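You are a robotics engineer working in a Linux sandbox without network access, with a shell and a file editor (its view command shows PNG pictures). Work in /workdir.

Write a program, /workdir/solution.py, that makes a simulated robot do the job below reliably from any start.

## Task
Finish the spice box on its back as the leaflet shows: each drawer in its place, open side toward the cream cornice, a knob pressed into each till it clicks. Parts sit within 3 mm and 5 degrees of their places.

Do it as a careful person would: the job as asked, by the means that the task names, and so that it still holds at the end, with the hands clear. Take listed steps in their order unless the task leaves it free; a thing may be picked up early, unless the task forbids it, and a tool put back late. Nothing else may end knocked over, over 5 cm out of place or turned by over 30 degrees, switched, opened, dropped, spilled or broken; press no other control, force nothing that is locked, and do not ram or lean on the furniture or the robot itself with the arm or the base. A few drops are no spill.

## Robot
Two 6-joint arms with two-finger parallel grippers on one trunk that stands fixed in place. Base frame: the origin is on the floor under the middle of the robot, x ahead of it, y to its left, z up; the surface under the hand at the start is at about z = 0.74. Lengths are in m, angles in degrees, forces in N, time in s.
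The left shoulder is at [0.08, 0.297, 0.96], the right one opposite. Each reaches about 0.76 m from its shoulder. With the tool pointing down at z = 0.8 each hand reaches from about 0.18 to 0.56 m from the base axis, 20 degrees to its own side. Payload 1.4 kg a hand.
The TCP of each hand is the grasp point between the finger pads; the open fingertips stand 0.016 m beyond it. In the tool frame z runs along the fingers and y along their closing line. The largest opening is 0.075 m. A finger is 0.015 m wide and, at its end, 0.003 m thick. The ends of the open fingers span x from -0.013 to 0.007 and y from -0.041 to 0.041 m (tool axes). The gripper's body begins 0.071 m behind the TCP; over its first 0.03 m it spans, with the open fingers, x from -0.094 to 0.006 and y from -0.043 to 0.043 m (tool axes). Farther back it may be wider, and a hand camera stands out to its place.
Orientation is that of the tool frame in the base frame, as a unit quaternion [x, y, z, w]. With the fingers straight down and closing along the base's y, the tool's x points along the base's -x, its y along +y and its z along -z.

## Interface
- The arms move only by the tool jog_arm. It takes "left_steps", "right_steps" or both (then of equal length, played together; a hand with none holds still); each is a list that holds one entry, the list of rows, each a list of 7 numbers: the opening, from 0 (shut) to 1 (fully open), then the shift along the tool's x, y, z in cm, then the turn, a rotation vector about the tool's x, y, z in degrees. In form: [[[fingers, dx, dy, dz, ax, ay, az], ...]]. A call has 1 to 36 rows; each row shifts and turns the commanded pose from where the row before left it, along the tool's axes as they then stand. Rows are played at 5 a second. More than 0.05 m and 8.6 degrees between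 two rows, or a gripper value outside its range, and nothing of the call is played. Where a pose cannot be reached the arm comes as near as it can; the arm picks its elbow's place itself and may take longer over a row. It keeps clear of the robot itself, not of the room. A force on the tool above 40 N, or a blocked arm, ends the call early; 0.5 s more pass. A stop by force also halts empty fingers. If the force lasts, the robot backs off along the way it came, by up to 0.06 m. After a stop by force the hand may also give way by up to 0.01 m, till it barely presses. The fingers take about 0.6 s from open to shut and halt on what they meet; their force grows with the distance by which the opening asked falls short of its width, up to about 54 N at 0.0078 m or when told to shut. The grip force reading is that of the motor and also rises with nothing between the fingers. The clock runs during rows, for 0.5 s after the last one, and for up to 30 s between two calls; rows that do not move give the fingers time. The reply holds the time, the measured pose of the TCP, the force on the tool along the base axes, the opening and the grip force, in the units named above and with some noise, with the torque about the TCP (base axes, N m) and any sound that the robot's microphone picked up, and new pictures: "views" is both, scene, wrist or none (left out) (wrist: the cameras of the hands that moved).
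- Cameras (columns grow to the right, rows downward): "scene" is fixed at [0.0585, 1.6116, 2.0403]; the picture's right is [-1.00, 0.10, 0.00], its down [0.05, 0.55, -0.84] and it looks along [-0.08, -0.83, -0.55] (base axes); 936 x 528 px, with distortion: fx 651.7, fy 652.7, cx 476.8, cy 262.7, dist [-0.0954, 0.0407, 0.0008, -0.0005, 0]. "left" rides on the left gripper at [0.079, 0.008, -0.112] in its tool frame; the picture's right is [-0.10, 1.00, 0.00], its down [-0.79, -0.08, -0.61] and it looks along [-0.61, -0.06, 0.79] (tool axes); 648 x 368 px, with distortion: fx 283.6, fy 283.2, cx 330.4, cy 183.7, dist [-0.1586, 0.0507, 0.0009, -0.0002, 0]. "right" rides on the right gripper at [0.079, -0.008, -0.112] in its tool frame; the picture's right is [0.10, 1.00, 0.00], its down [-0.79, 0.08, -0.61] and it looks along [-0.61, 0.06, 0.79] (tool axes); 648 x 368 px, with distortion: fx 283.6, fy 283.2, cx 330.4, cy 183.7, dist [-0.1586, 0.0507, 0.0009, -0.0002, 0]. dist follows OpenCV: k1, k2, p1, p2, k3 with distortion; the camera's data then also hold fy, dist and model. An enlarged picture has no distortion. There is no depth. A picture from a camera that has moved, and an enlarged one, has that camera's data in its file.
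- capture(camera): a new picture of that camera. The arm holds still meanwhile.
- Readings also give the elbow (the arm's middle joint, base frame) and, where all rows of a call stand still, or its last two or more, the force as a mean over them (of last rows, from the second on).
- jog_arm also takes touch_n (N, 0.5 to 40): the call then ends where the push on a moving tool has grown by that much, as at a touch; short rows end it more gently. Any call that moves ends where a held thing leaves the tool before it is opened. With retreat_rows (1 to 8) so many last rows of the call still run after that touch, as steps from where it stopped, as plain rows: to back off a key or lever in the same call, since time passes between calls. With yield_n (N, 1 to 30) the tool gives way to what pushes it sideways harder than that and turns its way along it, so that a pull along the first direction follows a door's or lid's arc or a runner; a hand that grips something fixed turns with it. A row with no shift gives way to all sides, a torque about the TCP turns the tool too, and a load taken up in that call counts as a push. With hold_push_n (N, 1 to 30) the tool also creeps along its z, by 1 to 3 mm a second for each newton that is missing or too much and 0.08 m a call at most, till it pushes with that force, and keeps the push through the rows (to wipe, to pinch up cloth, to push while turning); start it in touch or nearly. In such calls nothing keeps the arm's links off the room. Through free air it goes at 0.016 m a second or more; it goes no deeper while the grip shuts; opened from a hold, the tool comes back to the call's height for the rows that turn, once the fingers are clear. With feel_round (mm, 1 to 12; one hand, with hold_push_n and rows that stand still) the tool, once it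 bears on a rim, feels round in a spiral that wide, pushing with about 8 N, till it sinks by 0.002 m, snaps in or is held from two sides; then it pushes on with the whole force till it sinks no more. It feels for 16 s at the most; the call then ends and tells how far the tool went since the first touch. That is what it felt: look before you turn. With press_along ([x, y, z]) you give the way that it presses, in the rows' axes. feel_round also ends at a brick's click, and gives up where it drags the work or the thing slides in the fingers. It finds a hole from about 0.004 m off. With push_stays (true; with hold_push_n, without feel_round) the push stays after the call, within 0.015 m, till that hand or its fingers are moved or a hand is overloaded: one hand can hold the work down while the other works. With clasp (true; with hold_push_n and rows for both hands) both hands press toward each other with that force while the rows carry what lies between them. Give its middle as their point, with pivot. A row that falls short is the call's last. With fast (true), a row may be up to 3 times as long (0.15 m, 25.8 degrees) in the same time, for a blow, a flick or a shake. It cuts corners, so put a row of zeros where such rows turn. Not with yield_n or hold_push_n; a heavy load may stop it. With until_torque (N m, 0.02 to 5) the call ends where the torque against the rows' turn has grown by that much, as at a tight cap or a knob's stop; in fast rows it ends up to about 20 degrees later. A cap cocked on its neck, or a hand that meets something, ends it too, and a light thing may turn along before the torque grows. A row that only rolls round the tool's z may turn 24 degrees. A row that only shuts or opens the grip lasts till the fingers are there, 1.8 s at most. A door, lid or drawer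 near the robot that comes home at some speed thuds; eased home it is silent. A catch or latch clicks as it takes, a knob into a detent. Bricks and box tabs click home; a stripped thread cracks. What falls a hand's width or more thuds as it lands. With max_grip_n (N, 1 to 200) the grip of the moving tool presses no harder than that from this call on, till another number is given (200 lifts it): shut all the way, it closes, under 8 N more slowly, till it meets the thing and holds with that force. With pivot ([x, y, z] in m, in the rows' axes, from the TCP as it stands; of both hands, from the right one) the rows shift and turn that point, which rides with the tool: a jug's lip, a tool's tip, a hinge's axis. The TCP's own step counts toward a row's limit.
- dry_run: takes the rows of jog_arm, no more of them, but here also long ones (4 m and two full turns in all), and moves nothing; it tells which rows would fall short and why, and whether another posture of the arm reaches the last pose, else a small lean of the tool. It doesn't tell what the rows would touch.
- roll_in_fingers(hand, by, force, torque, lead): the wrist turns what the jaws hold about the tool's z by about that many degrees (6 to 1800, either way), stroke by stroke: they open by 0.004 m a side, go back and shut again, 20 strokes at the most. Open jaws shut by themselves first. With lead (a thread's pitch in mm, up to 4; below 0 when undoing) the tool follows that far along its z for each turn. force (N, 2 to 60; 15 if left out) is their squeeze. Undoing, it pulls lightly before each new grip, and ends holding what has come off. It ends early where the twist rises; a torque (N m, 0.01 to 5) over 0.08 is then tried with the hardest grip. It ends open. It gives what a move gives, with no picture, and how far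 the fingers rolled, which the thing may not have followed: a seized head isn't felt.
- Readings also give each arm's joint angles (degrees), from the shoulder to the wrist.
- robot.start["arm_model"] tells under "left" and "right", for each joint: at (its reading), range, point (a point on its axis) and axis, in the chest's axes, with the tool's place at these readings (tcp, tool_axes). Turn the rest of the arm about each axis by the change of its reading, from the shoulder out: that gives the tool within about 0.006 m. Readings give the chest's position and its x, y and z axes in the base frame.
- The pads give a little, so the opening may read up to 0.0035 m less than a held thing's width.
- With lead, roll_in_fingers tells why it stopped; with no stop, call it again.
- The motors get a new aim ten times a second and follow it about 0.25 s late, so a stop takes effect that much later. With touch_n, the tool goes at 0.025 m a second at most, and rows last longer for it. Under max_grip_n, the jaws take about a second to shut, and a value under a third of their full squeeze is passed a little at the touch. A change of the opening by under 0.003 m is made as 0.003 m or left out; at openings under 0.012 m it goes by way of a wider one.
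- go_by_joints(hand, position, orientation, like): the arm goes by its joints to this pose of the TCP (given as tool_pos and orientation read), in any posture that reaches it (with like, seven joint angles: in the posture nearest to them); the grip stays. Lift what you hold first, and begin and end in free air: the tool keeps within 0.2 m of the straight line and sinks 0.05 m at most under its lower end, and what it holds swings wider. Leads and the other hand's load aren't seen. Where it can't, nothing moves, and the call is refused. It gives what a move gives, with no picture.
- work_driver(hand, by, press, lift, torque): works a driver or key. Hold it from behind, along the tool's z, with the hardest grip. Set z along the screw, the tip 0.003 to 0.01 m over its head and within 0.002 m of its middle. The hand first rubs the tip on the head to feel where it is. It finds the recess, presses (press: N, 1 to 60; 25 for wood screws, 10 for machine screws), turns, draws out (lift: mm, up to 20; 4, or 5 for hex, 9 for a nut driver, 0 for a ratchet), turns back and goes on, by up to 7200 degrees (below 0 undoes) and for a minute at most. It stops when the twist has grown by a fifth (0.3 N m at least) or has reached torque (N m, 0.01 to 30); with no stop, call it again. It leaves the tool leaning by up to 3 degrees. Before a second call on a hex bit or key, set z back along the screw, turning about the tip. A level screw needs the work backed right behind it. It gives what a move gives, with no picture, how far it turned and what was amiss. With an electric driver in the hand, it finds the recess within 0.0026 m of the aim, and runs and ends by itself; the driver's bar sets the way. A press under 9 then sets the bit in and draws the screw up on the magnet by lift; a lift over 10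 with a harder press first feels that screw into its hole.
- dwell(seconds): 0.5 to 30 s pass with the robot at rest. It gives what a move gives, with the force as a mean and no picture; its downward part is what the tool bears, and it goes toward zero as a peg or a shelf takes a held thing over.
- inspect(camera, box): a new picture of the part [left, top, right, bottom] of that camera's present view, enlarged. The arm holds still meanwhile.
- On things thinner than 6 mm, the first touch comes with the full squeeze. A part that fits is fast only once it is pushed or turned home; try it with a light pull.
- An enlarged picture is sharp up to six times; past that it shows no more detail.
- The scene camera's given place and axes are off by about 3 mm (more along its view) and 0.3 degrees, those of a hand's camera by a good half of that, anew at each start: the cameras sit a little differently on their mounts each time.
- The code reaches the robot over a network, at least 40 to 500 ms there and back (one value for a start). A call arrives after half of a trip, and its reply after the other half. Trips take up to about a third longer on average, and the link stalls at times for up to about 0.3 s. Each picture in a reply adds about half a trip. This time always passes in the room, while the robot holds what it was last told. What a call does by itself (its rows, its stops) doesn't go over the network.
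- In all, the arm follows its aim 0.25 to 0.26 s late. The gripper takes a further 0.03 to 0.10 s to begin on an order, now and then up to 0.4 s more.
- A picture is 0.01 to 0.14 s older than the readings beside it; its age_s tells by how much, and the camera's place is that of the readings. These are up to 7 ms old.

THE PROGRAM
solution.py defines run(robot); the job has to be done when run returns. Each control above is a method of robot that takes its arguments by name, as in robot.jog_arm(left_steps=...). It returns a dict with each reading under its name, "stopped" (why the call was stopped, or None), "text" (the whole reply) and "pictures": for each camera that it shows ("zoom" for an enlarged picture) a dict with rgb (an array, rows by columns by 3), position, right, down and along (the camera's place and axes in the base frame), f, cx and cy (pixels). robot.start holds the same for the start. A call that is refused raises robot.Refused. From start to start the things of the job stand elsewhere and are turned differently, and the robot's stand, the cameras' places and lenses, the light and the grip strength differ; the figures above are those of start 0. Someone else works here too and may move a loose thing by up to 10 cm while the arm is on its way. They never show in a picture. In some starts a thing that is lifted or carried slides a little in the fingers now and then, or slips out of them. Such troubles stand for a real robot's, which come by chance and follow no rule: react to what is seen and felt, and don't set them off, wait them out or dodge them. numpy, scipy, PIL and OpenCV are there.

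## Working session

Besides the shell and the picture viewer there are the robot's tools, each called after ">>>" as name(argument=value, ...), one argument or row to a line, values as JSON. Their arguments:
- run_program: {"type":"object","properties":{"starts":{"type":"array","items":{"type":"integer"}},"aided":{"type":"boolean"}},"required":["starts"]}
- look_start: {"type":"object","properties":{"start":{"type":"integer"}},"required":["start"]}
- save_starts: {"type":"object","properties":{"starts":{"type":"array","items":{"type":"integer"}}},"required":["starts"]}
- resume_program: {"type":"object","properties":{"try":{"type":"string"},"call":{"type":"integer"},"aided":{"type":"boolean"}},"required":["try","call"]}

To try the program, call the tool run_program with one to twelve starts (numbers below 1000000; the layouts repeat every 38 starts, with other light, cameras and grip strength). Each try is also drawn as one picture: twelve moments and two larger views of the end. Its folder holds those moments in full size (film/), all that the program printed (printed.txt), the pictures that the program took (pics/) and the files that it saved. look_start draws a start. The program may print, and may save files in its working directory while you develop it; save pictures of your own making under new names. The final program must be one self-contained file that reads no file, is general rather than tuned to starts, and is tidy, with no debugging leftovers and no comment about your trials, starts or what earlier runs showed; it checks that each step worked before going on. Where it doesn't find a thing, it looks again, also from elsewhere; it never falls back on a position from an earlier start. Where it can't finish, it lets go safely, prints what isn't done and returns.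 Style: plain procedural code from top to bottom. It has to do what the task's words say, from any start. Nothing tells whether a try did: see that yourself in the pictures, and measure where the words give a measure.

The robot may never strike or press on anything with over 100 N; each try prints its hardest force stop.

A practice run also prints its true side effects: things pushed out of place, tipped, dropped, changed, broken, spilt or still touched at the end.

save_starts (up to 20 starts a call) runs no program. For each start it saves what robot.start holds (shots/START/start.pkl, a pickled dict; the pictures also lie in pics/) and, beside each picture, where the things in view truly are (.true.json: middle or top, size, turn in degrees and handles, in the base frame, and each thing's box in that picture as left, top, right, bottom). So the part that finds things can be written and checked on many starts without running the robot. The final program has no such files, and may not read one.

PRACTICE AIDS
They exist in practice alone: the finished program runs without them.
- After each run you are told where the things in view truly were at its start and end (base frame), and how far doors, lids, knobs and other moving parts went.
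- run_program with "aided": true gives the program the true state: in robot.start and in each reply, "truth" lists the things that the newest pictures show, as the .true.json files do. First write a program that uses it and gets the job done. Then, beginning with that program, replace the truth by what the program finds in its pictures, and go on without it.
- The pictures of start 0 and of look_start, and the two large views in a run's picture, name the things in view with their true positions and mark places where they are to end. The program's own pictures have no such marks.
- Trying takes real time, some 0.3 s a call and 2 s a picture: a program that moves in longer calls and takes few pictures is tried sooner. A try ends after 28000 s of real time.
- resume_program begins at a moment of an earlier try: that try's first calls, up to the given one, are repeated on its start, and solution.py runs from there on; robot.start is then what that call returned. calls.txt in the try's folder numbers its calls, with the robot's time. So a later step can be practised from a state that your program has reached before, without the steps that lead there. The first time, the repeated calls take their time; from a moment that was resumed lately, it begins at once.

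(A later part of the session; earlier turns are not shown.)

```bash
cd /workdir; mkdir -p v; cat > mont.py <<'E'
import pickle,sys,cv2,numpy as np
ims=[]
for s in map(int,sys.argv[2:]):
    d=pickle.load(open(f'shots/{s}/start.pkl','rb'))
    p=d['pictures']
    sc=p['scene']['rgb']
    a=cv2.resize(sc,(652,368),interpolation=cv2.INTER_AREA)
    ims.append(np.hstack([a,p['right']['rgb'],p['left']['rgb']]))
cv2.imwrite(sys.argv[1],np.vstack(ims)[:,:,::-1])
E
python3 mont.py v/m0.png 0 1 2 3;python3 mont.py v/m1.png 4 5 6 7; python3 mont.py v/m2.png 8 9 10 11
python3 - <<'E'
import json,pickle
for s in range(26):
    t=json.load(open(f'/workdir/shots/{s}/pics/000_scene.true.json'))['things']
    d=pickle.load(open(f'/workdir/shots/{s}/start.pkl','rb'))
    print('---',s,d['pictures']['scene']['position'],d['pictures']['scene']['f'],d['left_tool_pos'],d['right_tool_pos'],d['chest position'])
    for x in t:
        if 'knob' in x['name']: continue
        print('   ',x['name'],x['centre'],x['size'],x['yaw'],x['tilt'])
    print('   knobs',[(x['centre'],x['tilt']) for x in t if 'knob' in x['name']])
E
```

```text
--- 0 [0.0585 1.6116 2.0403] 651.7 [0.3044, 0.2564, 1.0291] [0.2934, -0.4138, 1.0166] [0.0, -0.0001, 0.9599]
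    blue spice drawer [0.513, -0.213, 0.784] [0.046, 0.046, 0.07] 69.0 0
    teal spice drawer [0.48, 0.268, 0.784] [0.046, 0.046, 0.07] -45.0 0
    green spice drawer [0.368, -0.373, 0.784] [0.046, 0.046, 0.07] 26.0 0
    yellow spice drawer [0.573, 0.351, 0.784] [0.046, 0.046, 0.07] -43.0 0
    purple spice drawer [0.556, -0.333, 0.784] [0.064, 0.046, 0.07] -22.0 0
    orange spice drawer [0.443, 0.402, 0.78] [0.064, 0.046, 0.07] -66.0 11
    cream spice drawer [0.362, 0.286, 0.784] [0.064, 0.046, 0.07] 87.0 0
    spice box [0.528, -0.028, 0.791] [0.248, 0.174, 0.084] -90.0 0
    spice box work board [0.485, -0.028, 0.75] [0.8, 0.33, 0.021] -90.0 0
   knobs [([0.428, 0.194, 0.758], 76), ([0.341, -0.087, 0.758], 76), ([0.373, 0.158, 0.758], 76), ([0.326, -0.128, 0.758], 76), ([0.697, -0.024, 0.749], 76), ([0.556, 0.118, 0.758], 76), ([0.63, -0.239, 0.758], 76)]
--- 1 [ 0.3367 -1.1827  2.0813] 458.3 [0.307, 0.1308, 0.9964] [0.3087, -0.1293, 0.9927] [0.0002, 0.0001, 0.96]
    blue spice drawer [0.531, -0.234, 0.784] [0.046, 0.046, 0.07] 167.0 0
    teal spice drawer [0.362, 0.311, 0.784] [0.046, 0.046, 0.07] 46.0 0
    green spice drawer [0.314, -0.371, 0.784] [0.046, 0.046, 0.07] 21.0 0
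    yellow spice drawer [0.259, 0.282, 0.784] [0.046, 0.046, 0.07] -35.0 0
    purple spice drawer [0.489, -0.326, 0.784] [0.064, 0.046, 0.07] -114.0 0
    orange spice drawer [0.453, 0.161, 0.784] [0.064, 0.046, 0.07] 91.0 0
    cream spice drawer [0.469, 0.349, 0.784] [0.064, 0.046, 0.07] -62.0 0
    spice box [0.428, -0.028, 0.791] [0.248, 0.174, 0.084] -90.0 0
    spice box work board [0.385, -0.028, 0.75] [0.8, 0.33, 0.021] -90.0 0
   knobs [([0.349, 0.138, 0.758], 76), ([0.363, -0.226, 0.758], 76), ([0.222, -0.117, 0.758], 76), ([0.58, 0.081, 0.749], 76), ([0.237, -0.061, 0.758], 76), ([0.26, -0.257, 0.758], 76), ([0.426, -0.393, 0.758], 76)]
--- 2 [ 0.462  -1.535   1.2424] 398.2 [0.3115, 0.1228, 0.9932] [0.2625, -0.4578, 0.9904] [0.0001, 0.0001, 0.9598]
    blue spice drawer [0.423, -0.378, 0.784] [0.046, 0.046, 0.07] 137.0 0
    teal spice drawer [0.526, 0.136, 0.784] [0.046, 0.046, 0.07] 100.0 0
    green spice drawer [0.373, -0.261, 0.784] [0.046, 0.046, 0.07] -179.0 0
    yellow spice drawer [0.543, 0.274, 0.784] [0.046, 0.046, 0.07] -47.0 0
    purple spice drawer [0.307, -0.366, 0.784] [0.064, 0.046, 0.07] 2.0 0
    orange spice drawer [0.393, 0.294, 0.784] [0.064, 0.046, 0.07] 145.0 0
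    cream spice drawer [0.454, 0.405, 0.78] [0.064, 0.046, 0.07] 125.0 8
    spice box [0.478, -0.028, 0.791] [0.248, 0.174, 0.084] -90.0 0
    spice box work board [0.435, -0.028, 0.75] [0.8, 0.33, 0.021] -90.0 0
   knobs [([0.508, 0.388, 0.756], 180), ([0.377, -0.208, 0.758], 76), ([0.293, 0.127, 0.758], 76), ([0.425, -0.233, 0.758], 76), ([0.495, -0.192, 0.758], 76), ([0.481, -0.342, 0.758], 76), ([0.422, 0.136, 0.758], 76)]
--- 3 [-0.3561 -1.5602  1.8357] 423.5 [0.2679, 0.4497, 0.989] [0.3087, -0.1319, 0.9928] [0.0001, -0.0001, 0.9599]
    blue spice drawer [0.527, -0.257, 0.784] [0.046, 0.046, 0.07] 33.0 0
    teal spice drawer [0.428, 0.352, 0.775] [0.046, 0.046, 0.07] 70.0 0
    green spice drawer [0.35, -0.41, 0.784] [0.046, 0.046, 0.07] 29.0 0
    yellow spice drawer [0.475, 0.251, 0.784] [0.046, 0.046, 0.07] 16.0 0
    purple spice drawer [0.319, -0.318, 0.784] [0.064, 0.046, 0.07] 132.0 0
    orange spice drawer [0.573, 0.21, 0.784] [0.064, 0.046, 0.07] -80.0 0
    cream spice drawer [0.519, 0.125, 0.784] [0.064, 0.046, 0.07] -176.0 0
    spice box [0.478, -0.078, 0.791] [0.248, 0.174, 0.084] -90.0 0
    spice box work board [0.435, -0.078, 0.75] [0.8, 0.33, 0.021] -90.0 0
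   knobs [([0.489, 0.34, 0.749], 76), ([0.446, -0.253, 0.758], 76), ([0.341, 0.13, 0.758], 76), ([0.452, 0.122, 0.758], 76), ([0.289, 0.157, 0.758], 76), ([0.484, -0.334, 0.758], 76), ([0.505, -0.419, 0.758], 76)]
--- 4 [-0.9935 -1.6098  1.9209] 447.2 [0.2755, 0.007, 0.9938] [0.2855, -0.383, 0.9925] [0.0, 0.0, 0.96]
    blue spice drawer [0.389, -0.541, 0.784] [0.046, 0.046, 0.07] -146.0 0
    teal spice drawer [0.462, 0.024, 0.784] [0.046, 0.046, 0.07] -155.0 0
    green spice drawer [0.33, -0.438, 0.784] [0.046, 0.046, 0.07] 35.0 0
    yellow spice drawer [0.218, 0.201, 0.784] [0.046, 0.046, 0.07] 117.0 0
    purple spice drawer [0.419, -0.46, 0.784] [0.064, 0.046, 0.07] 162.0 0
    orange spice drawer [0.406, 0.176, 0.784] [0.064, 0.046, 0.07] 75.0 0
    cream spice drawer [0.225, 0.067, 0.784] [0.064, 0.046, 0.07] -90.0 0
    spice box [0.378, -0.178, 0.791] [0.248, 0.174, 0.084] -90.0 0
    spice box work board [0.335, -0.178, 0.75] [0.8, 0.33, 0.021] -90.0 0
    spice box leaflet [0.651, -0.133, 0.873] [0.42, 0.193, 0.265] -85.0 0
   knobs [([0.31, 0.158, 0.758], 76), ([0.355, 0.027, 0.758], 76), ([0.185, -0.349, 0.758], 76), ([0.265, -0.146, 0.758], 76), ([0.233, -0.401, 0.758], 76), ([0.189, -0.298, 0.758], 76)]
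--- 5 [-0.1905  0.9102  2.2278] 485.3 [0.2751, 0.0094, 0.9947] [0.2654, -0.2973, 0.9925] [-0.0, -0.0, 0.9601]
    blue spice drawer [0.267, -0.396, 0.784] [0.046, 0.046, 0.07] -14.0 0
    teal spice drawer [0.543, 0.012, 0.784] [0.046, 0.046, 0.07] -46.0 0
    green spice drawer [0.489, -0.468, 0.784] [0.046, 0.046, 0.07] 120.0 0
    yellow spice drawer [0.468, 0.269, 0.763] [0.046, 0.046, 0.07] 15.0 90
    purple spice drawer [0.405, -0.389, 0.784] [0.064, 0.046, 0.07] 24.0 0
    orange spice drawer [0.512, 0.124, 0.784] [0.064, 0.046, 0.07] 90.0 0
    cream spice drawer [0.337, 0.105, 0.784] [0.064, 0.046, 0.07] 105.0 0
    spice box [0.428, -0.178, 0.791] [0.248, 0.174, 0.084] -90.0 0
    spice box work board [0.385, -0.178, 0.75] [0.8, 0.33, 0.021] -90.0 0
   knobs [([0.384, -0.018, 0.758], 76), ([0.234, 0.16, 0.758], 76), ([0.224, -0.104, 0.758], 76), ([0.386, -0.448, 0.758], 76), ([0.387, -0.328, 0.758], 76), ([0.368, -0.505, 0.758], 76), ([0.238, -0.479, 0.758], 76)]
--- 6 [ 0.0259 -1.5828  1.871 ] 413.2 [0.2708, 0.024, 0.9955] [0.3251, -0.2243, 0.9923] [-0.0, 0.0, 0.96]
    blue spice drawer [0.229, -0.531, 0.784] [0.046, 0.046, 0.07] 62.0 0
    teal spice drawer [0.207, 0.175, 0.784] [0.046, 0.046, 0.07] -2.0 0
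    green spice drawer [0.338, -0.427, 0.784] [0.046, 0.046, 0.07] -47.0 0
    yellow spice drawer [0.361, 0.028, 0.784] [0.046, 0.046, 0.07] -85.0 0
    purple spice drawer [0.422, -0.513, 0.784] [0.064, 0.046, 0.07] -120.0 0
    orange spice drawer [0.511, 0.082, 0.782] [0.064, 0.046, 0.07] -128.0 13
    cream spice drawer [0.296, 0.182, 0.784] [0.064, 0.046, 0.07] 39.0 0
    spice box [0.378, -0.178, 0.791] [0.248, 0.174, 0.084] -90.0 0
    spice box work board [0.335, -0.178, 0.75] [0.8, 0.33, 0.021] -90.0 0
   knobs [([0.414, 0.109, 0.758], 76), ([0.313, -0.03, 0.758], 76), ([0.252, 0.08, 0.758], 76), ([0.248, -0.246, 0.758], 76), ([0.233, -0.365, 0.758], 76), ([0.197, 0.019, 0.758], 76), ([0.324, -0.342, 0.758], 76)]
--- 7 [0.1582 1.0639 1.8696] 540.1 [0.2602, 0.0882, 0.9923] [0.2864, -0.1712, 0.9927] [-0.0002, 0.0001, 0.96]
    blue spice drawer [0.529, -0.349, 0.784] [0.046, 0.046, 0.07] -175.0 0
    teal spice drawer [0.553, 0.17, 0.784] [0.046, 0.046, 0.07] 150.0 0
    green spice drawer [0.471, -0.541, 0.784] [0.046, 0.046, 0.07] -78.0 0
    yellow spice drawer [0.408, 0.255, 0.775] [0.046, 0.046, 0.07] 179.0 0
    purple spice drawer [0.326, -0.466, 0.784] [0.064, 0.046, 0.07] 66.0 0
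    orange spice drawer [0.423, 0.119, 0.784] [0.064, 0.046, 0.07] -27.0 0
    cream spice drawer [0.29, 0.18, 0.784] [0.064, 0.046, 0.07] 97.0 0
    spice box [0.478, -0.178, 0.791] [0.248, 0.174, 0.084] -90.0 0
    spice box work board [0.435, -0.178, 0.75] [0.8, 0.33, 0.021] -90.0 0
   knobs [([0.466, 0.23, 0.752], 48), ([0.31, 0.066, 0.758], 76), ([0.524, -0.023, 0.758], 76), ([0.303, 0.01, 0.758], 76), ([0.292, -0.06, 0.758], 76), ([0.291, -0.1, 0.76], 96), ([0.359, -0.105, 0.758], 76)]
--- 8 [-0.5565 -1.0957  2.2796] 442.9 [0.2801, 0.1845, 1.0274] [0.2896, -0.4165, 0.9899] [-0.0, 0.0, 0.96]
    blue spice drawer [0.373, -0.378, 0.784] [0.046, 0.046, 0.07] -102.0 0
    teal spice drawer [0.442, 0.419, 0.784] [0.046, 0.046, 0.07] 165.0 0
    green spice drawer [0.264, -0.239, 0.784] [0.046, 0.046, 0.07] 135.0 0
    yellow spice drawer [0.478, 0.33, 0.784] [0.046, 0.046, 0.07] -54.0 0
    purple spice drawer [0.443, -0.279, 0.784] [0.064, 0.046, 0.07] -58.0 0
    orange spice drawer [0.337, 0.222, 0.784] [0.064, 0.046, 0.07] -105.0 0
    cream spice drawer [0.293, 0.439, 0.781] [0.064, 0.046, 0.07] 111.0 11
    spice box [0.428, 0.022, 0.791] [0.248, 0.174, 0.084] -90.0 0
    spice box work board [0.385, 0.022, 0.75] [0.8, 0.33, 0.021] -90.0 0
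   knobs [([0.314, -0.103, 0.758], 76), ([0.24, 0.312, 0.758], 76), ([0.517, 0.264, 0.758], 76), ([0.226, -0.055, 0.758], 76), ([0.509, -0.193, 0.758], 76), ([0.431, -0.163, 0.758], 76), ([0.502, -0.257, 0.758], 76)]
--- 9 [ 0.18   -1.1187  2.2513] 457.1 [0.2598, 0.0834, 0.9943] [0.299, -0.1548, 0.9938] [-0.0, 0.0001, 0.96]
    blue spice drawer [0.273, -0.409, 0.784] [0.046, 0.046, 0.07] -174.0 0
    teal spice drawer [0.36, 0.146, 0.784] [0.046, 0.046, 0.07] 38.0 0
    green spice drawer [0.361, -0.443, 0.784] [0.046, 0.046, 0.07] 76.0 0
    yellow spice drawer [0.519, 0.262, 0.784] [0.046, 0.046, 0.07] -127.0 0
    purple spice drawer [0.528, -0.331, 0.784] [0.064, 0.046, 0.07] 77.0 0
    orange spice drawer [0.406, 0.299, 0.784] [0.064, 0.046, 0.07] 128.0 0
    cream spice drawer [0.256, 0.283, 0.784] [0.064, 0.046, 0.07] 80.0 0
    spice box [0.428, -0.078, 0.791] [0.248, 0.174, 0.084] -90.0 0
    spice box work board [0.385, -0.078, 0.75] [0.8, 0.33, 0.021] -90.0 0
   knobs [([0.258, 0.114, 0.758], 76), ([0.543, 0.156, 0.758], 76), ([0.373, -0.276, 0.758], 76), ([0.236, -0.123, 0.758], 76), ([0.359, -0.34, 0.758], 76), ([0.542, -0.108, 0.758], 76), ([0.481, -0.261, 0.758], 76)]
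--- 10 [-0.0792 -1.4876  1.9438] 428.7 [0.2582, 0.0884, 0.9932] [0.3008, -0.1448, 1.0267] [0.0001, 0.0002, 0.96]
    blue spice drawer [0.555, -0.306, 0.784] [0.046, 0.046, 0.07] 18.0 0
    teal spice drawer [0.377, 0.25, 0.784] [0.046, 0.046, 0.07] -103.0 0
    green spice drawer [0.448, -0.337, 0.784] [0.046, 0.046, 0.07] -153.0 0
    yellow spice drawer [0.578, 0.161, 0.784] [0.046, 0.046, 0.07] -91.0 0
    purple spice drawer [0.574, -0.204, 0.784] [0.064, 0.046, 0.07] -100.0 0
    orange spice drawer [0.487, 0.325, 0.784] [0.064, 0.046, 0.07] -111.0 0
    cream spice drawer [0.375, 0.348, 0.784] [0.064, 0.046, 0.07] -54.0 0
    spice box work board [0.435, -0.028, 0.75] [0.8, 0.33, 0.021] -90.0 0
    spice box [0.478, -0.028, 0.791] [0.248, 0.174, 0.084] -90.0 0
   knobs [([0.399, -0.214, 0.758], 76), ([0.3, 0.271, 0.758], 76), ([0.36, 0.038, 0.758], 76), ([0.301, -0.304, 0.758], 76), ([0.3, 0.203, 0.758], 76), ([0.459, -0.185, 0.758], 76), ([0.286, -0.111, 0.758], 76)]
--- 11 [-0.2508  1.4579  1.5949] 541.5 [0.301, 0.1499, 0.9928] [0.2507, -0.1028, 1.0216] [0.0001, -0.0001, 0.9601]
    blue spice drawer [0.329, -0.268, 0.784] [0.046, 0.046, 0.07] -14.0 0
    teal spice drawer [0.269, 0.232, 0.784] [0.046, 0.046, 0.07] 116.0 0
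    green spice drawer [0.356, -0.39, 0.784] [0.046, 0.046, 0.07] 81.0 0
    yellow spice drawer [0.355, 0.264, 0.784] [0.046, 0.046, 0.07] 16.0 0
    purple spice drawer [0.254, -0.394, 0.784] [0.064, 0.046, 0.07] 47.0 0
    orange spice drawer [0.425, 0.239, 0.784] [0.064, 0.046, 0.07] 86.0 0
    cream spice drawer [0.477, 0.389, 0.781] [0.064, 0.046, 0.07] -94.0 13
    spice box [0.428, -0.028, 0.791] [0.248, 0.174, 0.084] -90.0 0
    spice box work board [0.385, -0.028, 0.75] [0.8, 0.33, 0.021] -90.0 0
   knobs [([0.305, -0.081, 0.758], 76), ([0.336, 0.179, 0.758], 76), ([0.419, 0.151, 0.758], 76), ([0.469, 0.137, 0.758], 76), ([0.542, 0.076, 0.758], 76), ([0.441, -0.326, 0.758], 76), ([0.497, -0.336, 0.758], 76)]
--- 12 [-0.725   1.0362  2.1928] 483.2 [0.3063, 0.1333, 0.9928] [0.2577, -0.0837, 0.9938] [0.0, 0.0, 0.9598]
    blue spice drawer [0.387, -0.321, 0.784] [0.046, 0.046, 0.07] -161.0 0
    teal spice drawer [0.644, 0.239, 0.784] [0.046, 0.046, 0.07] 141.0 0
    green spice drawer [0.518, -0.344, 0.784] [0.046, 0.046, 0.07] -147.0 0
    yellow spice drawer [0.545, 0.331, 0.784] [0.046, 0.046, 0.07] -74.0 0
    purple spice drawer [0.445, -0.248, 0.784] [0.064, 0.046, 0.07] -90.0 0
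    orange spice drawer [0.426, 0.171, 0.784] [0.064, 0.046, 0.07] 130.0 0
    cream spice drawer [0.372, 0.319, 0.784] [0.064, 0.046, 0.07] 141.0 0
    spice box work board [0.485, -0.028, 0.75] [0.8, 0.33, 0.021] -90.0 0
    spice box [0.528, -0.028, 0.791] [0.248, 0.174, 0.084] -90.0 0
   knobs [([0.329, 0.236, 0.758], 76), ([0.331, -0.054, 0.758], 76), ([0.398, 0.24, 0.758], 76), ([0.414, -0.191, 0.758], 76), ([0.519, 0.21, 0.758], 76), ([0.446, -0.453, 0.749], 76), ([0.365, -0.228, 0.758], 76)]
--- 13 [-0.2144  1.5532  1.2977] 464.2 [0.2957, 0.1542, 1.0165] [0.3135, -0.1084, 0.9929] [0.0, 0.0, 0.96]
    blue spice drawer [0.304, -0.372, 0.784] [0.046, 0.046, 0.07] -103.0 0
    teal spice drawer [0.401, 0.276, 0.784] [0.046, 0.046, 0.07] -74.0 0
    green spice drawer [0.397, -0.439, 0.782] [0.046, 0.046, 0.07] -49.0 17
    yellow spice drawer [0.331, 0.187, 0.784] [0.046, 0.046, 0.07] 147.0 0
    purple spice drawer [0.525, -0.321, 0.784] [0.064, 0.046, 0.07] 121.0 0
    orange spice drawer [0.437, 0.176, 0.784] [0.064, 0.046, 0.07] -76.0 0
    cream spice drawer [0.519, 0.427, 0.763] [0.064, 0.046, 0.07] 166.0 90
    spice box [0.478, -0.028, 0.791] [0.248, 0.174, 0.084] -90.0 0
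    spice box work board [0.435, -0.028, 0.75] [0.8, 0.33, 0.021] -90.0 0
   knobs [([0.354, -0.115, 0.758], 76), ([0.594, 0.159, 0.758], 76), ([0.291, 0.039, 0.758], 76), ([0.447, -0.314, 0.758], 76), ([0.281, -0.152, 0.758], 76), ([0.321, -0.242, 0.758], 76)]
--- 14 [-0.4534  1.1252  2.2035] 495.8 [0.2706, 0.4488, 0.9895] [0.3116, -0.1247, 0.9934] [-0.0001, -0.0, 0.96]
    blue spice drawer [0.455, -0.367, 0.784] [0.046, 0.046, 0.07] -135.0 0
    teal spice drawer [0.379, 0.225, 0.784] [0.046, 0.046, 0.07] 162.0 0
    green spice drawer [0.581, -0.295, 0.784] [0.046, 0.046, 0.07] 141.0 0
    yellow spice drawer [0.585, 0.244, 0.784] [0.046, 0.046, 0.07] -79.0 0
    purple spice drawer [0.61, -0.192, 0.784] [0.064, 0.046, 0.07] -138.0 0
    orange spice drawer [0.636, 0.324, 0.784] [0.064, 0.046, 0.07] 94.0 0
    cream spice drawer [0.507, 0.477, 0.763] [0.064, 0.046, 0.07] 157.0 90
    spice box work board [0.485, 0.022, 0.75] [0.8, 0.33, 0.021] -90.0 0
    spice box [0.528, 0.022, 0.791] [0.248, 0.174, 0.084] -90.0 0
   knobs [([0.453, 0.311, 0.758], 76), ([0.413, 0.019, 0.758], 76), ([0.34, -0.201, 0.758], 76), ([0.34, 0.287, 0.758], 76), ([0.343, -0.069, 0.758], 76), ([0.396, -0.288, 0.758], 76), ([0.471, 0.178, 0.758], 76)]
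--- 15 [-0.3344  1.0828  2.2875] 480.9 [0.2739, 0.4478, 0.989] [0.3046, -0.1355, 0.993] [-0.0001, 0.0001, 0.9601]
    blue spice drawer [0.412, -0.374, 0.784] [0.046, 0.046, 0.07] 163.0 0
    teal spice drawer [0.409, 0.239, 0.784] [0.046, 0.046, 0.07] -90.0 0
    green spice drawer [0.317, -0.274, 0.784] [0.046, 0.046, 0.07] 57.0 0
    yellow spice drawer [0.305, 0.261, 0.784] [0.046, 0.046, 0.07] -118.0 0
    purple spice drawer [0.424, -0.158, 0.784] [0.064, 0.046, 0.07] 49.0 0
    orange spice drawer [0.538, 0.214, 0.784] [0.064, 0.046, 0.07] 70.0 0
    cream spice drawer [0.347, 0.441, 0.781] [0.064, 0.046, 0.07] 75.0 11
    spice box [0.478, 0.022, 0.791] [0.248, 0.174, 0.084] -90.0 0
    spice box work board [0.435, 0.022, 0.75] [0.8, 0.33, 0.021] -90.0 0
   knobs [([0.282, 0.156, 0.758], 76), ([0.459, 0.293, 0.758], 76), ([0.371, -0.261, 0.758], 76), ([0.342, -0.156, 0.758], 76), ([0.315, -0.177, 0.758], 76), ([0.551, -0.264, 0.758], 76), ([0.279, -0.119, 0.758], 76)]
--- 16 [-0.909  -1.1878  2.2446] 435.6 [0.2956, 0.1503, 0.9935] [0.2657, -0.0789, 0.993] [-0.0, 0.0, 0.96]
    blue spice drawer [0.573, -0.308, 0.784] [0.046, 0.046, 0.07] 179.0 0
    teal spice drawer [0.389, 0.395, 0.78] [0.046, 0.046, 0.07] -40.0 11
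    green spice drawer [0.368, -0.327, 0.784] [0.046, 0.046, 0.07] 2.0 0
    yellow spice drawer [0.477, 0.14, 0.784] [0.046, 0.046, 0.07] -85.0 0
    purple spice drawer [0.36, -0.474, 0.763] [0.064, 0.046, 0.07] -29.0 90
    orange spice drawer [0.372, 0.169, 0.784] [0.064, 0.046, 0.07] -174.0 0
    cream spice drawer [0.354, 0.271, 0.784] [0.064, 0.046, 0.07] -81.0 0
    spice box work board [0.435, -0.028, 0.75] [0.8, 0.33, 0.021] -90.0 0
    spice box [0.478, -0.028, 0.791] [0.248, 0.174, 0.084] -90.0 0
   knobs [([0.451, 0.233, 0.758], 76), ([0.3, 0.335, 0.758], 76), ([0.282, 0.25, 0.758], 76), ([0.284, 0.005, 0.758], 76), ([0.36, -0.188, 0.758], 76), ([0.467, -0.283, 0.758], 76), ([0.277, 0.045, 0.758], 76)]
--- 17 [ 0.1335 -1.2232  2.2581] 455.5 [0.3146, 0.3473, 0.9922] [0.2641, -0.2964, 1.0229] [-0.0002, -0.0002, 0.9601]
    blue spice drawer [0.417, -0.562, 0.784] [0.046, 0.046, 0.07] 1.0 0
    teal spice drawer [0.424, 0.001, 0.784] [0.046, 0.046, 0.07] 37.0 0
    green spice drawer [0.328, -0.545, 0.784] [0.046, 0.046, 0.07] 13.0 0
    yellow spice drawer [0.506, 0.04, 0.784] [0.046, 0.046, 0.07] -13.0 0
    purple spice drawer [0.572, -0.423, 0.784] [0.064, 0.046, 0.07] 45.0 0
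    orange spice drawer [0.472, 0.233, 0.782] [0.064, 0.046, 0.07] -110.0 14
    cream spice drawer [0.521, 0.142, 0.784] [0.064, 0.046, 0.07] -170.0 0
    spice box [0.478, -0.178, 0.791] [0.248, 0.174, 0.084] -90.0 0
    spice box work board [0.435, -0.178, 0.75] [0.8, 0.33, 0.021] -90.0 0
   knobs [([0.317, 0.184, 0.758], 76), ([0.325, 0.014, 0.758], 76), ([0.38, -0.454, 0.758], 76), ([0.275, -0.181, 0.758], 76), ([0.548, -0.35, 0.758], 76), ([0.307, -0.399, 0.758], 76), ([0.472, -0.497, 0.758], 76)]
--- 18 [0.1594 1.0758 2.075 ] 466.4 [0.2898, 0.3623, 0.9925] [0.3089, -0.3638, 0.9893] [0.0001, -0.0001, 0.9602]
    blue spice drawer [0.542, -0.211, 0.784] [0.046, 0.046, 0.07] 112.0 0
    teal spice drawer [0.503, 0.138, 0.784] [0.046, 0.046, 0.07] 91.0 0
    green spice drawer [0.445, -0.337, 0.784] [0.046, 0.046, 0.07] -42.0 0
    yellow spice drawer [0.428, 0.423, 0.763] [0.046, 0.046, 0.07] -17.0 90
    purple spice drawer [0.322, -0.228, 0.784] [0.064, 0.046, 0.07] 76.0 0
    orange spice drawer [0.429, 0.265, 0.784] [0.064, 0.046, 0.07] -61.0 0
    cream spice drawer [0.31, 0.368, 0.784] [0.064, 0.046, 0.07] -126.0 0
    spice box [0.428, -0.028, 0.791] [0.248, 0.174, 0.084] -90.0 0
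    spice box work board [0.385, -0.028, 0.75] [0.8, 0.33, 0.021] -90.0 0
   knobs [([0.234, 0.028, 0.758], 76), ([0.596, -0.057, 0.749], 76), ([0.259, 0.302, 0.758], 76), ([0.35, 0.257, 0.758], 76), ([0.21, -0.266, 0.749], 76), ([0.251, 0.175, 0.758], 76), ([0.288, -0.304, 0.758], 76)]
--- 19 [-0.8546 -1.359   2.1157] 443.7 [0.3092, 0.1223, 0.9942] [0.2558, -0.099, 1.0146] [-0.0001, -0.0001, 0.9601]
    blue spice drawer [0.372, -0.393, 0.784] [0.046, 0.046, 0.07] 151.0 0
    teal spice drawer [0.433, 0.27, 0.784] [0.046, 0.046, 0.07] 166.0 0
    green spice drawer [0.384, -0.216, 0.784] [0.046, 0.046, 0.07] 92.0 0
    yellow spice drawer [0.203, 0.329, 0.784] [0.046, 0.046, 0.07] 81.0 0
    purple spice drawer [0.215, -0.24, 0.784] [0.064, 0.046, 0.07] -53.0 0
    orange spice drawer [0.305, 0.154, 0.784] [0.064, 0.046, 0.07] -117.0 0
    cream spice drawer [0.329, 0.357, 0.784] [0.064, 0.046, 0.07] -65.0 0
    spice box [0.378, -0.028, 0.791] [0.248, 0.174, 0.084] -90.0 0
    spice box work board [0.335, -0.028, 0.75] [0.8, 0.33, 0.021] -90.0 0
    spice box leaflet [0.69, -0.005, 0.873] [0.42, 0.193, 0.265] -103.0 0
   knobs [([0.486, 0.32, 0.758], 76), ([0.451, 0.131, 0.758], 76), ([0.25, -0.032, 0.758], 76), ([0.259, -0.355, 0.758], 76), ([0.209, -0.306, 0.758], 76), ([0.181, -0.035, 0.758], 76)]
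--- 20 [-0.4104  0.9129  2.3345] 490.6 [0.2989, 0.146, 0.9932] [0.3108, -0.1208, 0.9931] [0.0, 0.0, 0.9602]
    blue spice drawer [0.529, -0.259, 0.784] [0.046, 0.046, 0.07] -133.0 0
    teal spice drawer [0.336, 0.165, 0.784] [0.046, 0.046, 0.07] 22.0 0
    green spice drawer [0.418, -0.378, 0.784] [0.046, 0.046, 0.07] 124.0 0
    yellow spice drawer [0.254, 0.17, 0.784] [0.046, 0.046, 0.07] -146.0 0
    purple spice drawer [0.359, -0.258, 0.784] [0.064, 0.046, 0.07] -117.0 0
    orange spice drawer [0.538, 0.147, 0.784] [0.064, 0.046, 0.07] 108.0 0
    cream spice drawer [0.471, 0.38, 0.763] [0.064, 0.046, 0.07] -20.0 90
    spice box [0.428, -0.078, 0.791] [0.248, 0.174, 0.084] -90.0 0
    spice box work board [0.385, -0.078, 0.75] [0.8, 0.33, 0.021] -90.0 0
   knobs [([0.3, -0.227, 0.758], 76), ([0.294, -0.313, 0.758], 76), ([0.437, 0.271, 0.758], 76), ([0.407, 0.096, 0.758], 76), ([0.257, -0.431, 0.758], 76), ([0.349, -0.427, 0.758], 76), ([0.274, -0.384, 0.758], 76)]
--- 21 [-1.1597 -1.3037  2.0324] 442.4 [0.3234, 0.2308, 0.9919] [0.264, -0.0602, 0.9937] [0.0001, -0.0001, 0.9599]
    blue spice drawer [0.405, -0.243, 0.784] [0.046, 0.046, 0.07] 8.0 0
    teal spice drawer [0.533, 0.109, 0.784] [0.046, 0.046, 0.07] -60.0 0
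    green spice drawer [0.528, -0.279, 0.784] [0.046, 0.046, 0.07] 70.0 0
    yellow spice drawer [0.52, 0.363, 0.763] [0.046, 0.046, 0.07] 149.0 90
    purple spice drawer [0.446, -0.374, 0.784] [0.064, 0.046, 0.07] -140.0 0
    orange spice drawer [0.397, 0.131, 0.784] [0.064, 0.046, 0.07] 59.0 0
    cream spice drawer [0.303, 0.258, 0.784] [0.064, 0.046, 0.07] -177.0 0
    spice box [0.428, -0.078, 0.791] [0.248, 0.174, 0.084] -90.0 0
    spice box work board [0.385, -0.078, 0.75] [0.8, 0.33, 0.021] -90.0 0
   knobs [([0.294, 0.012, 0.758], 76), ([0.334, 0.168, 0.758], 76), ([0.448, 0.238, 0.758], 76), ([0.287, -0.3, 0.758], 76), ([0.227, -0.205, 0.758], 76), ([0.234, -0.071, 0.758], 76), ([0.301, -0.243, 0.758], 76)]
--- 22 [0.2477 1.4406 1.3914] 570.7 [0.2697, 0.2886, 0.9928] [0.2721, 0.0174, 0.9943] [-0.0001, 0.0001, 0.9599]
    blue spice drawer [0.246, -0.208, 0.784] [0.046, 0.046, 0.07] -113.0 0
    teal spice drawer [0.314, 0.417, 0.784] [0.046, 0.046, 0.07] -148.0 0
    green spice drawer [0.533, -0.173, 0.784] [0.046, 0.046, 0.07] 62.0 0
    yellow spice drawer [0.521, 0.396, 0.784] [0.046, 0.046, 0.07] -133.0 0
    purple spice drawer [0.38, -0.211, 0.784] [0.064, 0.046, 0.07] -45.0 0
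    orange spice drawer [0.406, 0.454, 0.78] [0.064, 0.046, 0.07] 46.0 8
    cream spice drawer [0.494, 0.308, 0.784] [0.064, 0.046, 0.07] -104.0 0
    spice box [0.428, 0.022, 0.791] [0.248, 0.174, 0.084] -90.0 0
    spice box work board [0.385, 0.022, 0.75] [0.8, 0.33, 0.021] -90.0 0
   knobs [([0.316, 0.193, 0.758], 76), ([0.451, 0.221, 0.758], 76), ([0.366, 0.353, 0.758], 76), ([0.273, 0.286, 0.758], 76), ([0.228, -0.278, 0.758], 76), ([0.248, 0.219, 0.758], 76), ([0.242, -0.06, 0.758], 76)]
--- 23 [ 0.0351 -1.5644  1.5086] 417.5 [0.2368, 0.4921, 0.9915] [0.2691, -0.0395, 0.9946] [0.0002, -0.0001, 0.9599]
    blue spice drawer [0.442, -0.313, 0.784] [0.046, 0.046, 0.07] 179.0 0
    teal spice drawer [0.407, 0.268, 0.784] [0.046, 0.046, 0.07] -172.0 0
    green spice drawer [0.526, -0.309, 0.784] [0.046, 0.046, 0.07] 106.0 0
    yellow spice drawer [0.608, 0.413, 0.784] [0.046, 0.046, 0.07] -165.0 0
    purple spice drawer [0.43, -0.219, 0.784] [0.064, 0.046, 0.07] 87.0 0
    orange spice drawer [0.533, 0.414, 0.784] [0.064, 0.046, 0.07] 95.0 0
    cream spice drawer [0.458, 0.389, 0.784] [0.064, 0.046, 0.07] -72.0 0
    spice box work board [0.485, 0.022, 0.75] [0.8, 0.33, 0.021] -90.0 0
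    spice box [0.528, 0.022, 0.791] [0.248, 0.174, 0.084] -90.0 0
   knobs [([0.481, 0.303, 0.758], 76), ([0.373, 0.362, 0.758], 76), ([0.337, 0.105, 0.758], 76), ([0.365, -0.172, 0.758], 76), ([0.33, -0.286, 0.758], 76), ([0.347, -0.234, 0.758], 76), ([0.611, -0.153, 0.758], 76)]
--- 24 [0.0701 1.4422 1.4099] 561.4 [0.3094, 0.2464, 0.9932] [0.2722, -0.014, 0.9939] [-0.0002, -0.0, 0.96]
    blue spice drawer [0.264, -0.222, 0.784] [0.046, 0.046, 0.07] 169.0 0
    teal spice drawer [0.273, 0.278, 0.784] [0.046, 0.046, 0.07] 101.0 0
    green spice drawer [0.315, -0.423, 0.784] [0.046, 0.046, 0.07] -78.0 0
    yellow spice drawer [0.42, 0.335, 0.784] [0.046, 0.046, 0.07] -50.0 0
    purple spice drawer [0.264, -0.301, 0.784] [0.064, 0.046, 0.07] 79.0 0
    orange spice drawer [0.476, 0.218, 0.784] [0.064, 0.046, 0.07] 21.0 0
    cream spice drawer [0.293, 0.367, 0.784] [0.064, 0.046, 0.07] 150.0 0
    spice box [0.378, -0.028, 0.791] [0.248, 0.174, 0.084] -90.0 0
    spice box work board [0.335, -0.028, 0.75] [0.8, 0.33, 0.021] -90.0 0
   knobs [([0.177, -0.116, 0.758], 76), ([0.432, 0.127, 0.758], 76), ([0.389, 0.13, 0.758], 76), ([0.193, -0.016, 0.758], 76), ([0.212, -0.233, 0.758], 76), ([0.219, 0.19, 0.758], 76), ([0.417, -0.186, 0.758], 76)]
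--- 25 [-0.723   1.1399  2.1963] 503.2 [0.2836, 0.279, 0.9912] [0.2991, -0.3906, 0.9897] [-0.0001, 0.0, 0.9601]
    blue spice drawer [0.617, -0.249, 0.784] [0.046, 0.046, 0.07] -71.0 0
    teal spice drawer [0.386, 0.248, 0.784] [0.046, 0.046, 0.07] 140.0 0
    green spice drawer [0.493, -0.353, 0.784] [0.046, 0.046, 0.07] 61.0 0
    yellow spice drawer [0.338, 0.344, 0.784] [0.046, 0.046, 0.07] 99.0 0
    purple spice drawer [0.533, -0.276, 0.784] [0.064, 0.046, 0.07] -176.0 0
    orange spice drawer [0.629, 0.28, 0.784] [0.064, 0.046, 0.07] 112.0 0
    cream spice drawer [0.48, 0.415, 0.784] [0.064, 0.046, 0.07] 20.0 0
    spice box work board [0.485, 0.022, 0.75] [0.8, 0.33, 0.021] -90.0 0
    spice box [0.528, 0.022, 0.791] [0.248, 0.174, 0.084] -90.0 0
   knobs [([0.46, -0.145, 0.758], 76), ([0.675, 0.136, 0.749], 76), ([0.497, 0.247, 0.758], 76), ([0.406, 0.149, 0.758], 76), ([0.386, -0.279, 0.758], 76), ([0.339, 0.115, 0.758], 76), ([0.335, -0.254, 0.758], 76)]
```

View /workdir/v/m0.png

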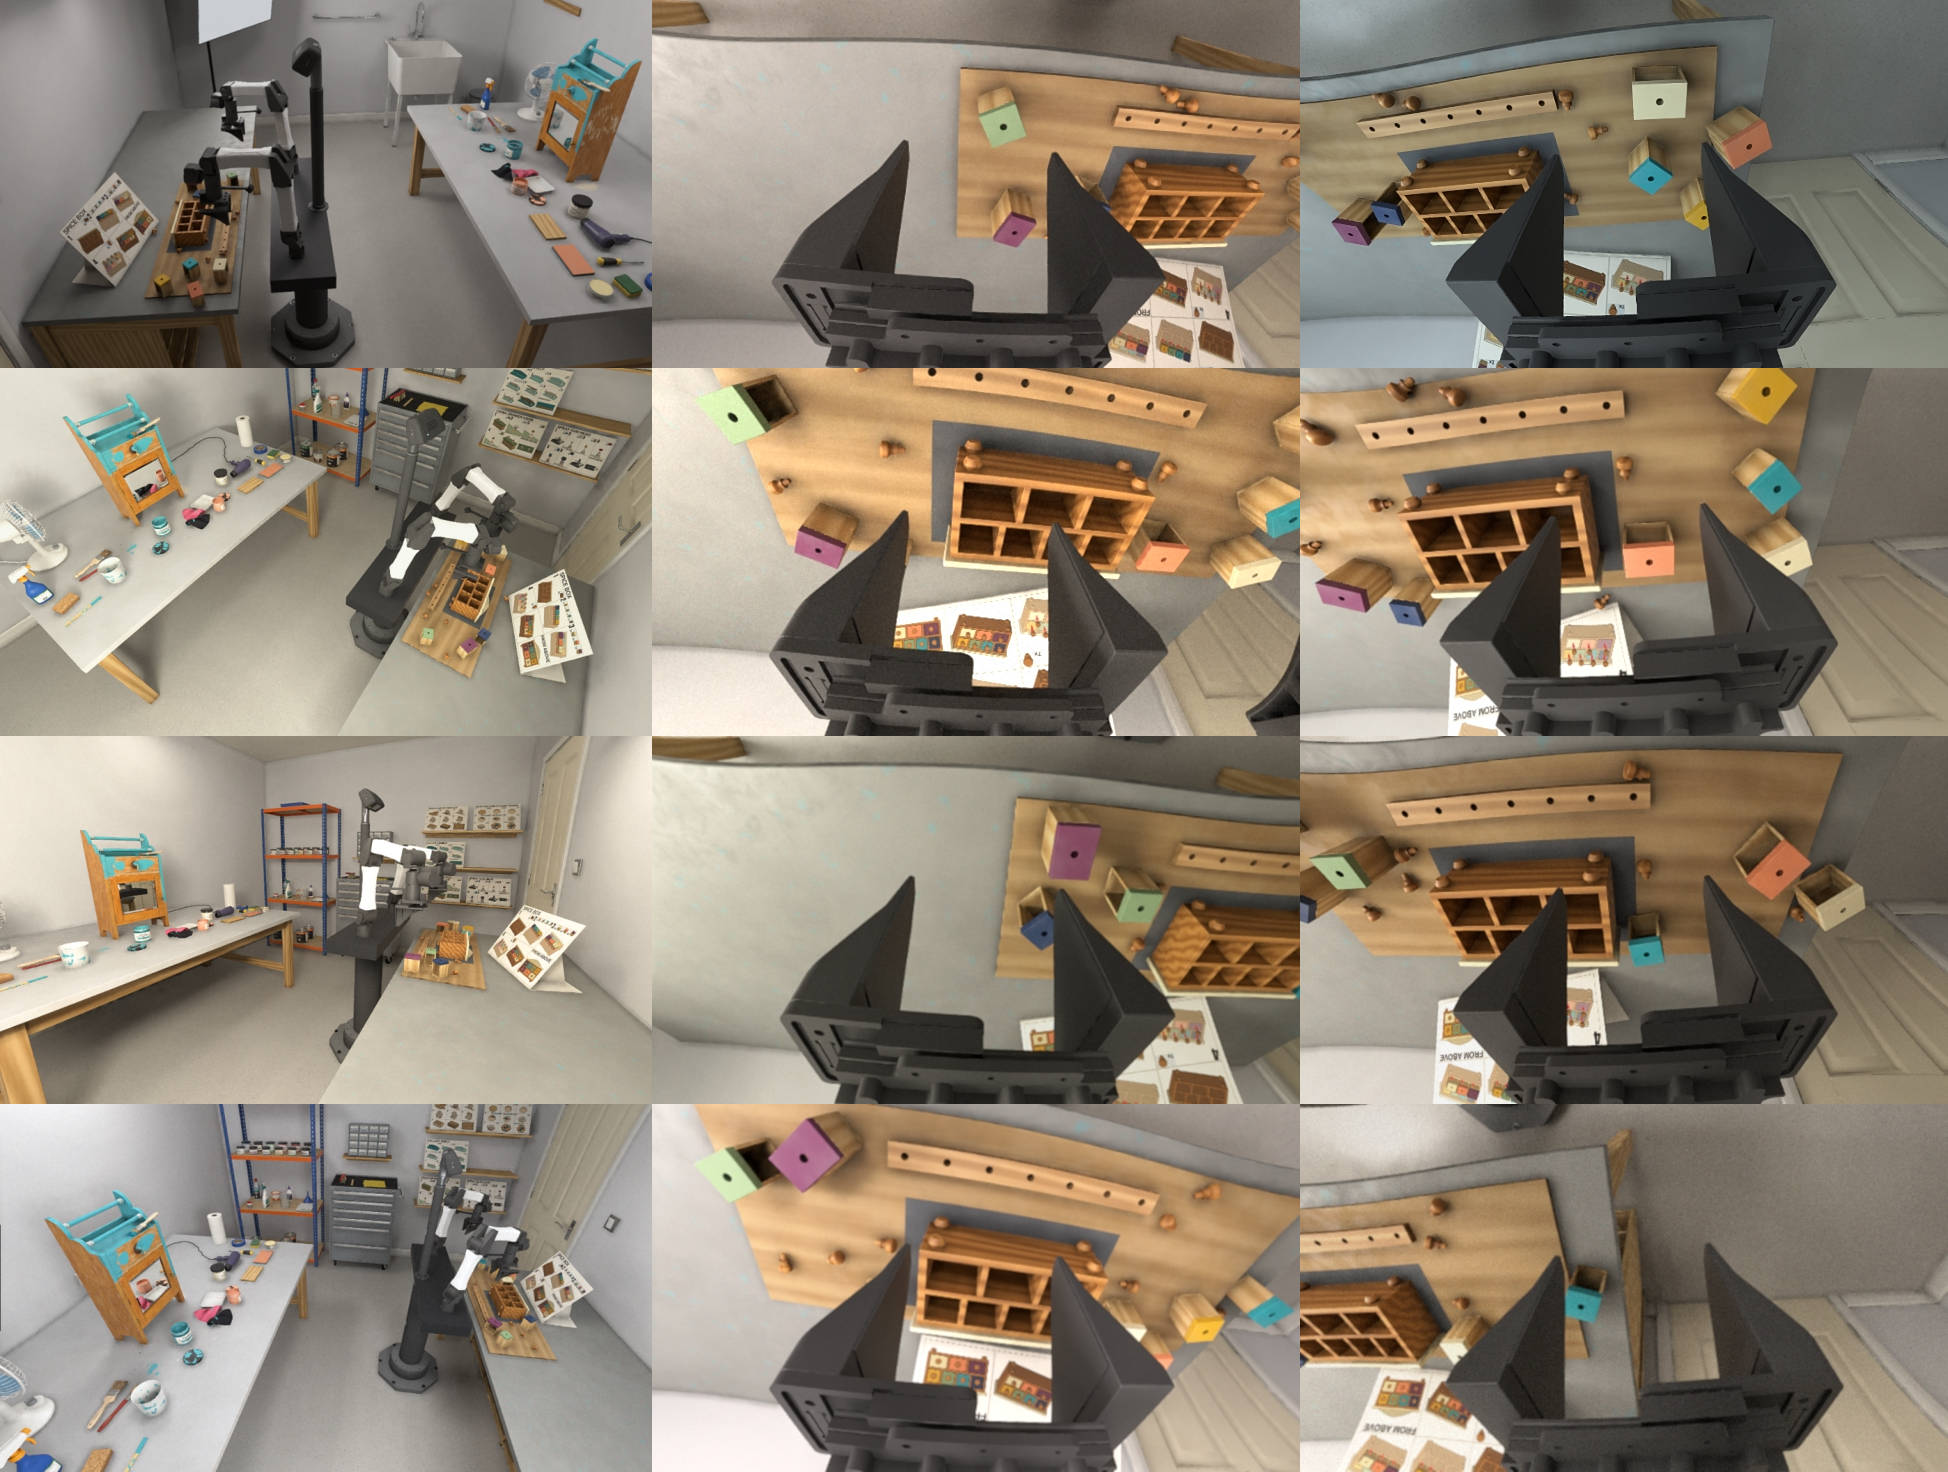

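```bash
cd /workdir; cat > solution.py <<'E'
import numpy as np, pickle, cv2, time, os, sys
from scipy.spatial.transform import Rotation as Rot
def run(robot):
    print(sys.version, os.getcwd(), [a for a in dir(robot) if not a.startswith('_')])
    r=robot.inspect(camera='scene',box=[505,280,625,400])
    print(r['text']); print({k:v for k,v in r['pictures']['zoom'].items() if k!='rgb'}, r['pictures']['zoom']['rgb'].shape)
    print(r.keys())
    r=robot.inspect(camera='right',box=[230,200,400,330])
    print({k:v for k,v in r['pictures']['zoom'].items() if k!='rgb'}, r['pictures']['zoom']['rgb'].shape)
    r=robot.inspect(camera='right',box=[270,50,530,220])
    print({k:v for k,v in r['pictures']['zoom'].items() if k!='rgb'}, r['pictures']['zoom']['rgb'].shape)
    r=robot.inspect(camera='right',box=[0,0,648,368])
    print({k:v for k,v in r['pictures']['zoom'].items() if k!='rgb'}, r['pictures']['zoom']['rgb'].shape)
    r=robot.inspect(camera='right',box=[200,60,270,100])
    print({k:v for k,v in r['pictures']['zoom'].items() if k!='rgb'}, r['pictures']['zoom']['rgb'].shape)
    r=robot.jog_arm(right_steps=[[[1,0,0,0,0,5,0]]*8],views='wrist')
    print(r['text'])
    r=robot.inspect(camera='right',box=[150,0,500,260])
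    print(r.get('truth'))
E
```

```text
(no output)
```

>>> run_program(
  starts=[1],
  aided=true,
)

```text
start 1: the program ran to its end; ended at 4 s after 7 calls; force stops 0; side effects: none; picture: runs/003_start1/film.png
truly, at the start (base frame, m): blue spice drawer middle [0.531, -0.234, 0.784], turned 167.0 degrees; teal spice drawer middle [0.362, 0.311, 0.784], turned 46.0 degrees; green spice drawer middle [0.314, -0.371, 0.784], turned 21.0 degrees; yellow spice drawer middle [0.259, 0.282, 0.784], turned -35.0 degrees; purple spice drawer middle [0.489, -0.326, 0.784], turned -114.0 degrees; orange spice drawer middle [0.453, 0.161, 0.784], turned 91.0 degrees; cream spice drawer middle [0.469, 0.349, 0.784], turned -62.0 degrees; wooden peg knob middle [0.349, 0.138, 0.758], turned 32.0 degrees; wooden peg knob middle [0.363, -0.226, 0.758], turned 53.0 degrees; wooden peg knob middle [0.222, -0.117, 0.758], turned 152.0 degrees; wooden peg knob middle [0.58, 0.081, 0.749], turned -117.0 degrees; wooden peg knob middle [0.237, -0.061, 0.758], turned -151.0 degrees; wooden peg knob middle [0.26, -0.257, 0.758], turned -178.0 degrees; wooden peg knob middle [0.426, -0.393, 0.758], turned 82.0 degrees; spice box middle [0.428, -0.028, 0.791], turned -90.0 degrees; spice box work board middle [0.385, -0.028, 0.75], turned -90.0 degrees
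truly, at the end (base frame, m): blue spice drawer middle [0.531, -0.234, 0.784], turned 167.0 degrees; teal spice drawer middle [0.362, 0.311, 0.784], turned 46.0 degrees; green spice drawer middle [0.314, -0.371, 0.784], turned 21.0 degrees; yellow spice drawer middle [0.259, 0.282, 0.784], turned -35.0 degrees; purple spice drawer middle [0.489, -0.326, 0.784], turned -114.0 degrees; orange spice drawer middle [0.453, 0.161, 0.784], turned 91.0 degrees; cream spice drawer middle [0.469, 0.349, 0.784], turned -62.0 degrees; wooden peg knob middle [0.349, 0.138, 0.758], turned 32.0 degrees; wooden peg knob middle [0.363, -0.226, 0.758], turned 53.0 degrees; wooden peg knob middle [0.222, -0.117, 0.758], turned 152.0 degrees; wooden peg knob middle [0.58, 0.081, 0.749], turned -117.0 degrees; wooden peg knob middle [0.237, -0.061, 0.758], turned -151.0 degrees; wooden peg knob middle [0.26, -0.257, 0.758], turned -178.0 degrees; wooden peg knob middle [0.426, -0.393, 0.758], turned 82.0 degrees; spice box middle [0.428, -0.028, 0.791], turned -90.0 degrees; spice box work board middle [0.385, -0.028, 0.75], turned -90.0 degrees
50.0]
chest position: [0.0002, 0.0001, 0.96]
chest axes: [[1.0, 0.0, 0.0], [0.0, 1.0, 0.0], [0.0, 0.0, 1.0]]
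[{'name': 'blue spice drawer', 'centre': [0.531, -0.234, 0.784], 'size': [0.046, 0.046, 0.07], 'yaw': 167.0, 'tilt': 0, 'foot_top_z': [0.749, 0.819]}, {'name': 'teal spice drawer', 'centre': [0.362, 0.311, 0.784], 'size': [0.046, 0.046, 0.07], 'yaw': 46.0, 'tilt': 0, 'foot_top_z': [0.749, 0.819]}, {'name': 'green spice drawer', 'centre': [0.314, -0.371, 0.784], 'size': [0.046, 0.046, 0.07], 'yaw': 21.0, 'tilt': 0, 'foot_top_z': [0.749, 0.819]}, {'name': 'yellow spice drawer', 'centre': [0.259, 0.282, 0.784], 'size': [0.046, 0.046, 0.07], 'yaw': -35.0, 'tilt': 0, 'foot_top_z': [0.749, 0.819]}, {'name': 'purple spice drawer', 'centre': [0.489, -0.326, 0.784], 'size': [0.064, 0.046, 0.07], 'yaw': -114.0, 'tilt': 0, 'foot_top_z': [0.749, 0.819]}, {'name': 'orange spice drawer', 'centre': [0.453, 0.161, 0.784], 'size': [0.064, 0.046, 0.07], 'yaw': 91.0, 'tilt': 0, 'foot_top_z': [0.749, 0.819]}, {'name': 'cream spice drawer', 'centre': [0.469, 0.349, 0.784], 'size': [0.064, 0.046, 0.07], 'yaw': -62.0, 'tilt': 0, 'foot_top_z': [0.749, 0.819]}, {'name': 'wooden peg knob', 'centre': [0.349, 0.138, 0.758], 'size': [0.021, 0.021, 0.031], 'yaw': 32.0, 'tilt': 76, 'foot_top_z': [0.742, 0.773]}, {'name': 'wooden peg knob', 'centre': [0.363, -0.226, 0.758], 'size': [0.021, 0.021, 0.031], 'yaw': 53.0, 'tilt': 76, 'foot_top_z': [0.742, 0.773]}, {'name': 'wooden peg knob', 'centre': [0.222, -0.117, 0.758], 'size': [0.021, 0.021, 0.031], 'yaw': 152.0, 'tilt': 76, 'foot_top_z': [0.742, 0.773]}, {'name': 'wooden peg knob', 'centre': [0.58, 0.081, 0.749], 'size': [0.021, 0.021, 0.031], 'yaw': -117.0, 'tilt': 76, 'foot_top_z': [0.731, 0.766]}, {'name': 'wooden peg knob', 'centre': [0.237, -0.061, 0.758], 'size': [0.021, 0.021, 0.031], 'yaw': -151.0, 'tilt': 76, 'foot_top_z': [0.742, 0.773]}, {'name':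 'wooden peg knob', 'centre': [0.26, -0.257, 0.758], 'size': [0.021, 0.021, 0.031], 'yaw': -178.0, 'tilt': 76, 'foot_top_z': [0.742, 0.773]}, {'name': 'wooden peg knob', 'centre': [0.426, -0.393, 0.758], 'size': [0.021, 0.021, 0.031], 'yaw': 82.0, 'tilt': 76, 'foot_top_z': [0.742, 0.773]}, {'name': 'spice box', 'centre': [0.428, -0.028, 0.791], 'size': [0.248, 0.174, 0.084], 'yaw': -90.0, 'tilt': 0, 'foot_top_z': [0.749, 0.833]}, {'name': 'spice box work board', 'centre': [0.385, -0.028, 0.75], 'size': [0.8, 0.33, 0.021], 'yaw': -90.0, 'tilt': 0, 'foot_top_z': [0.74, 0.761]}]
```

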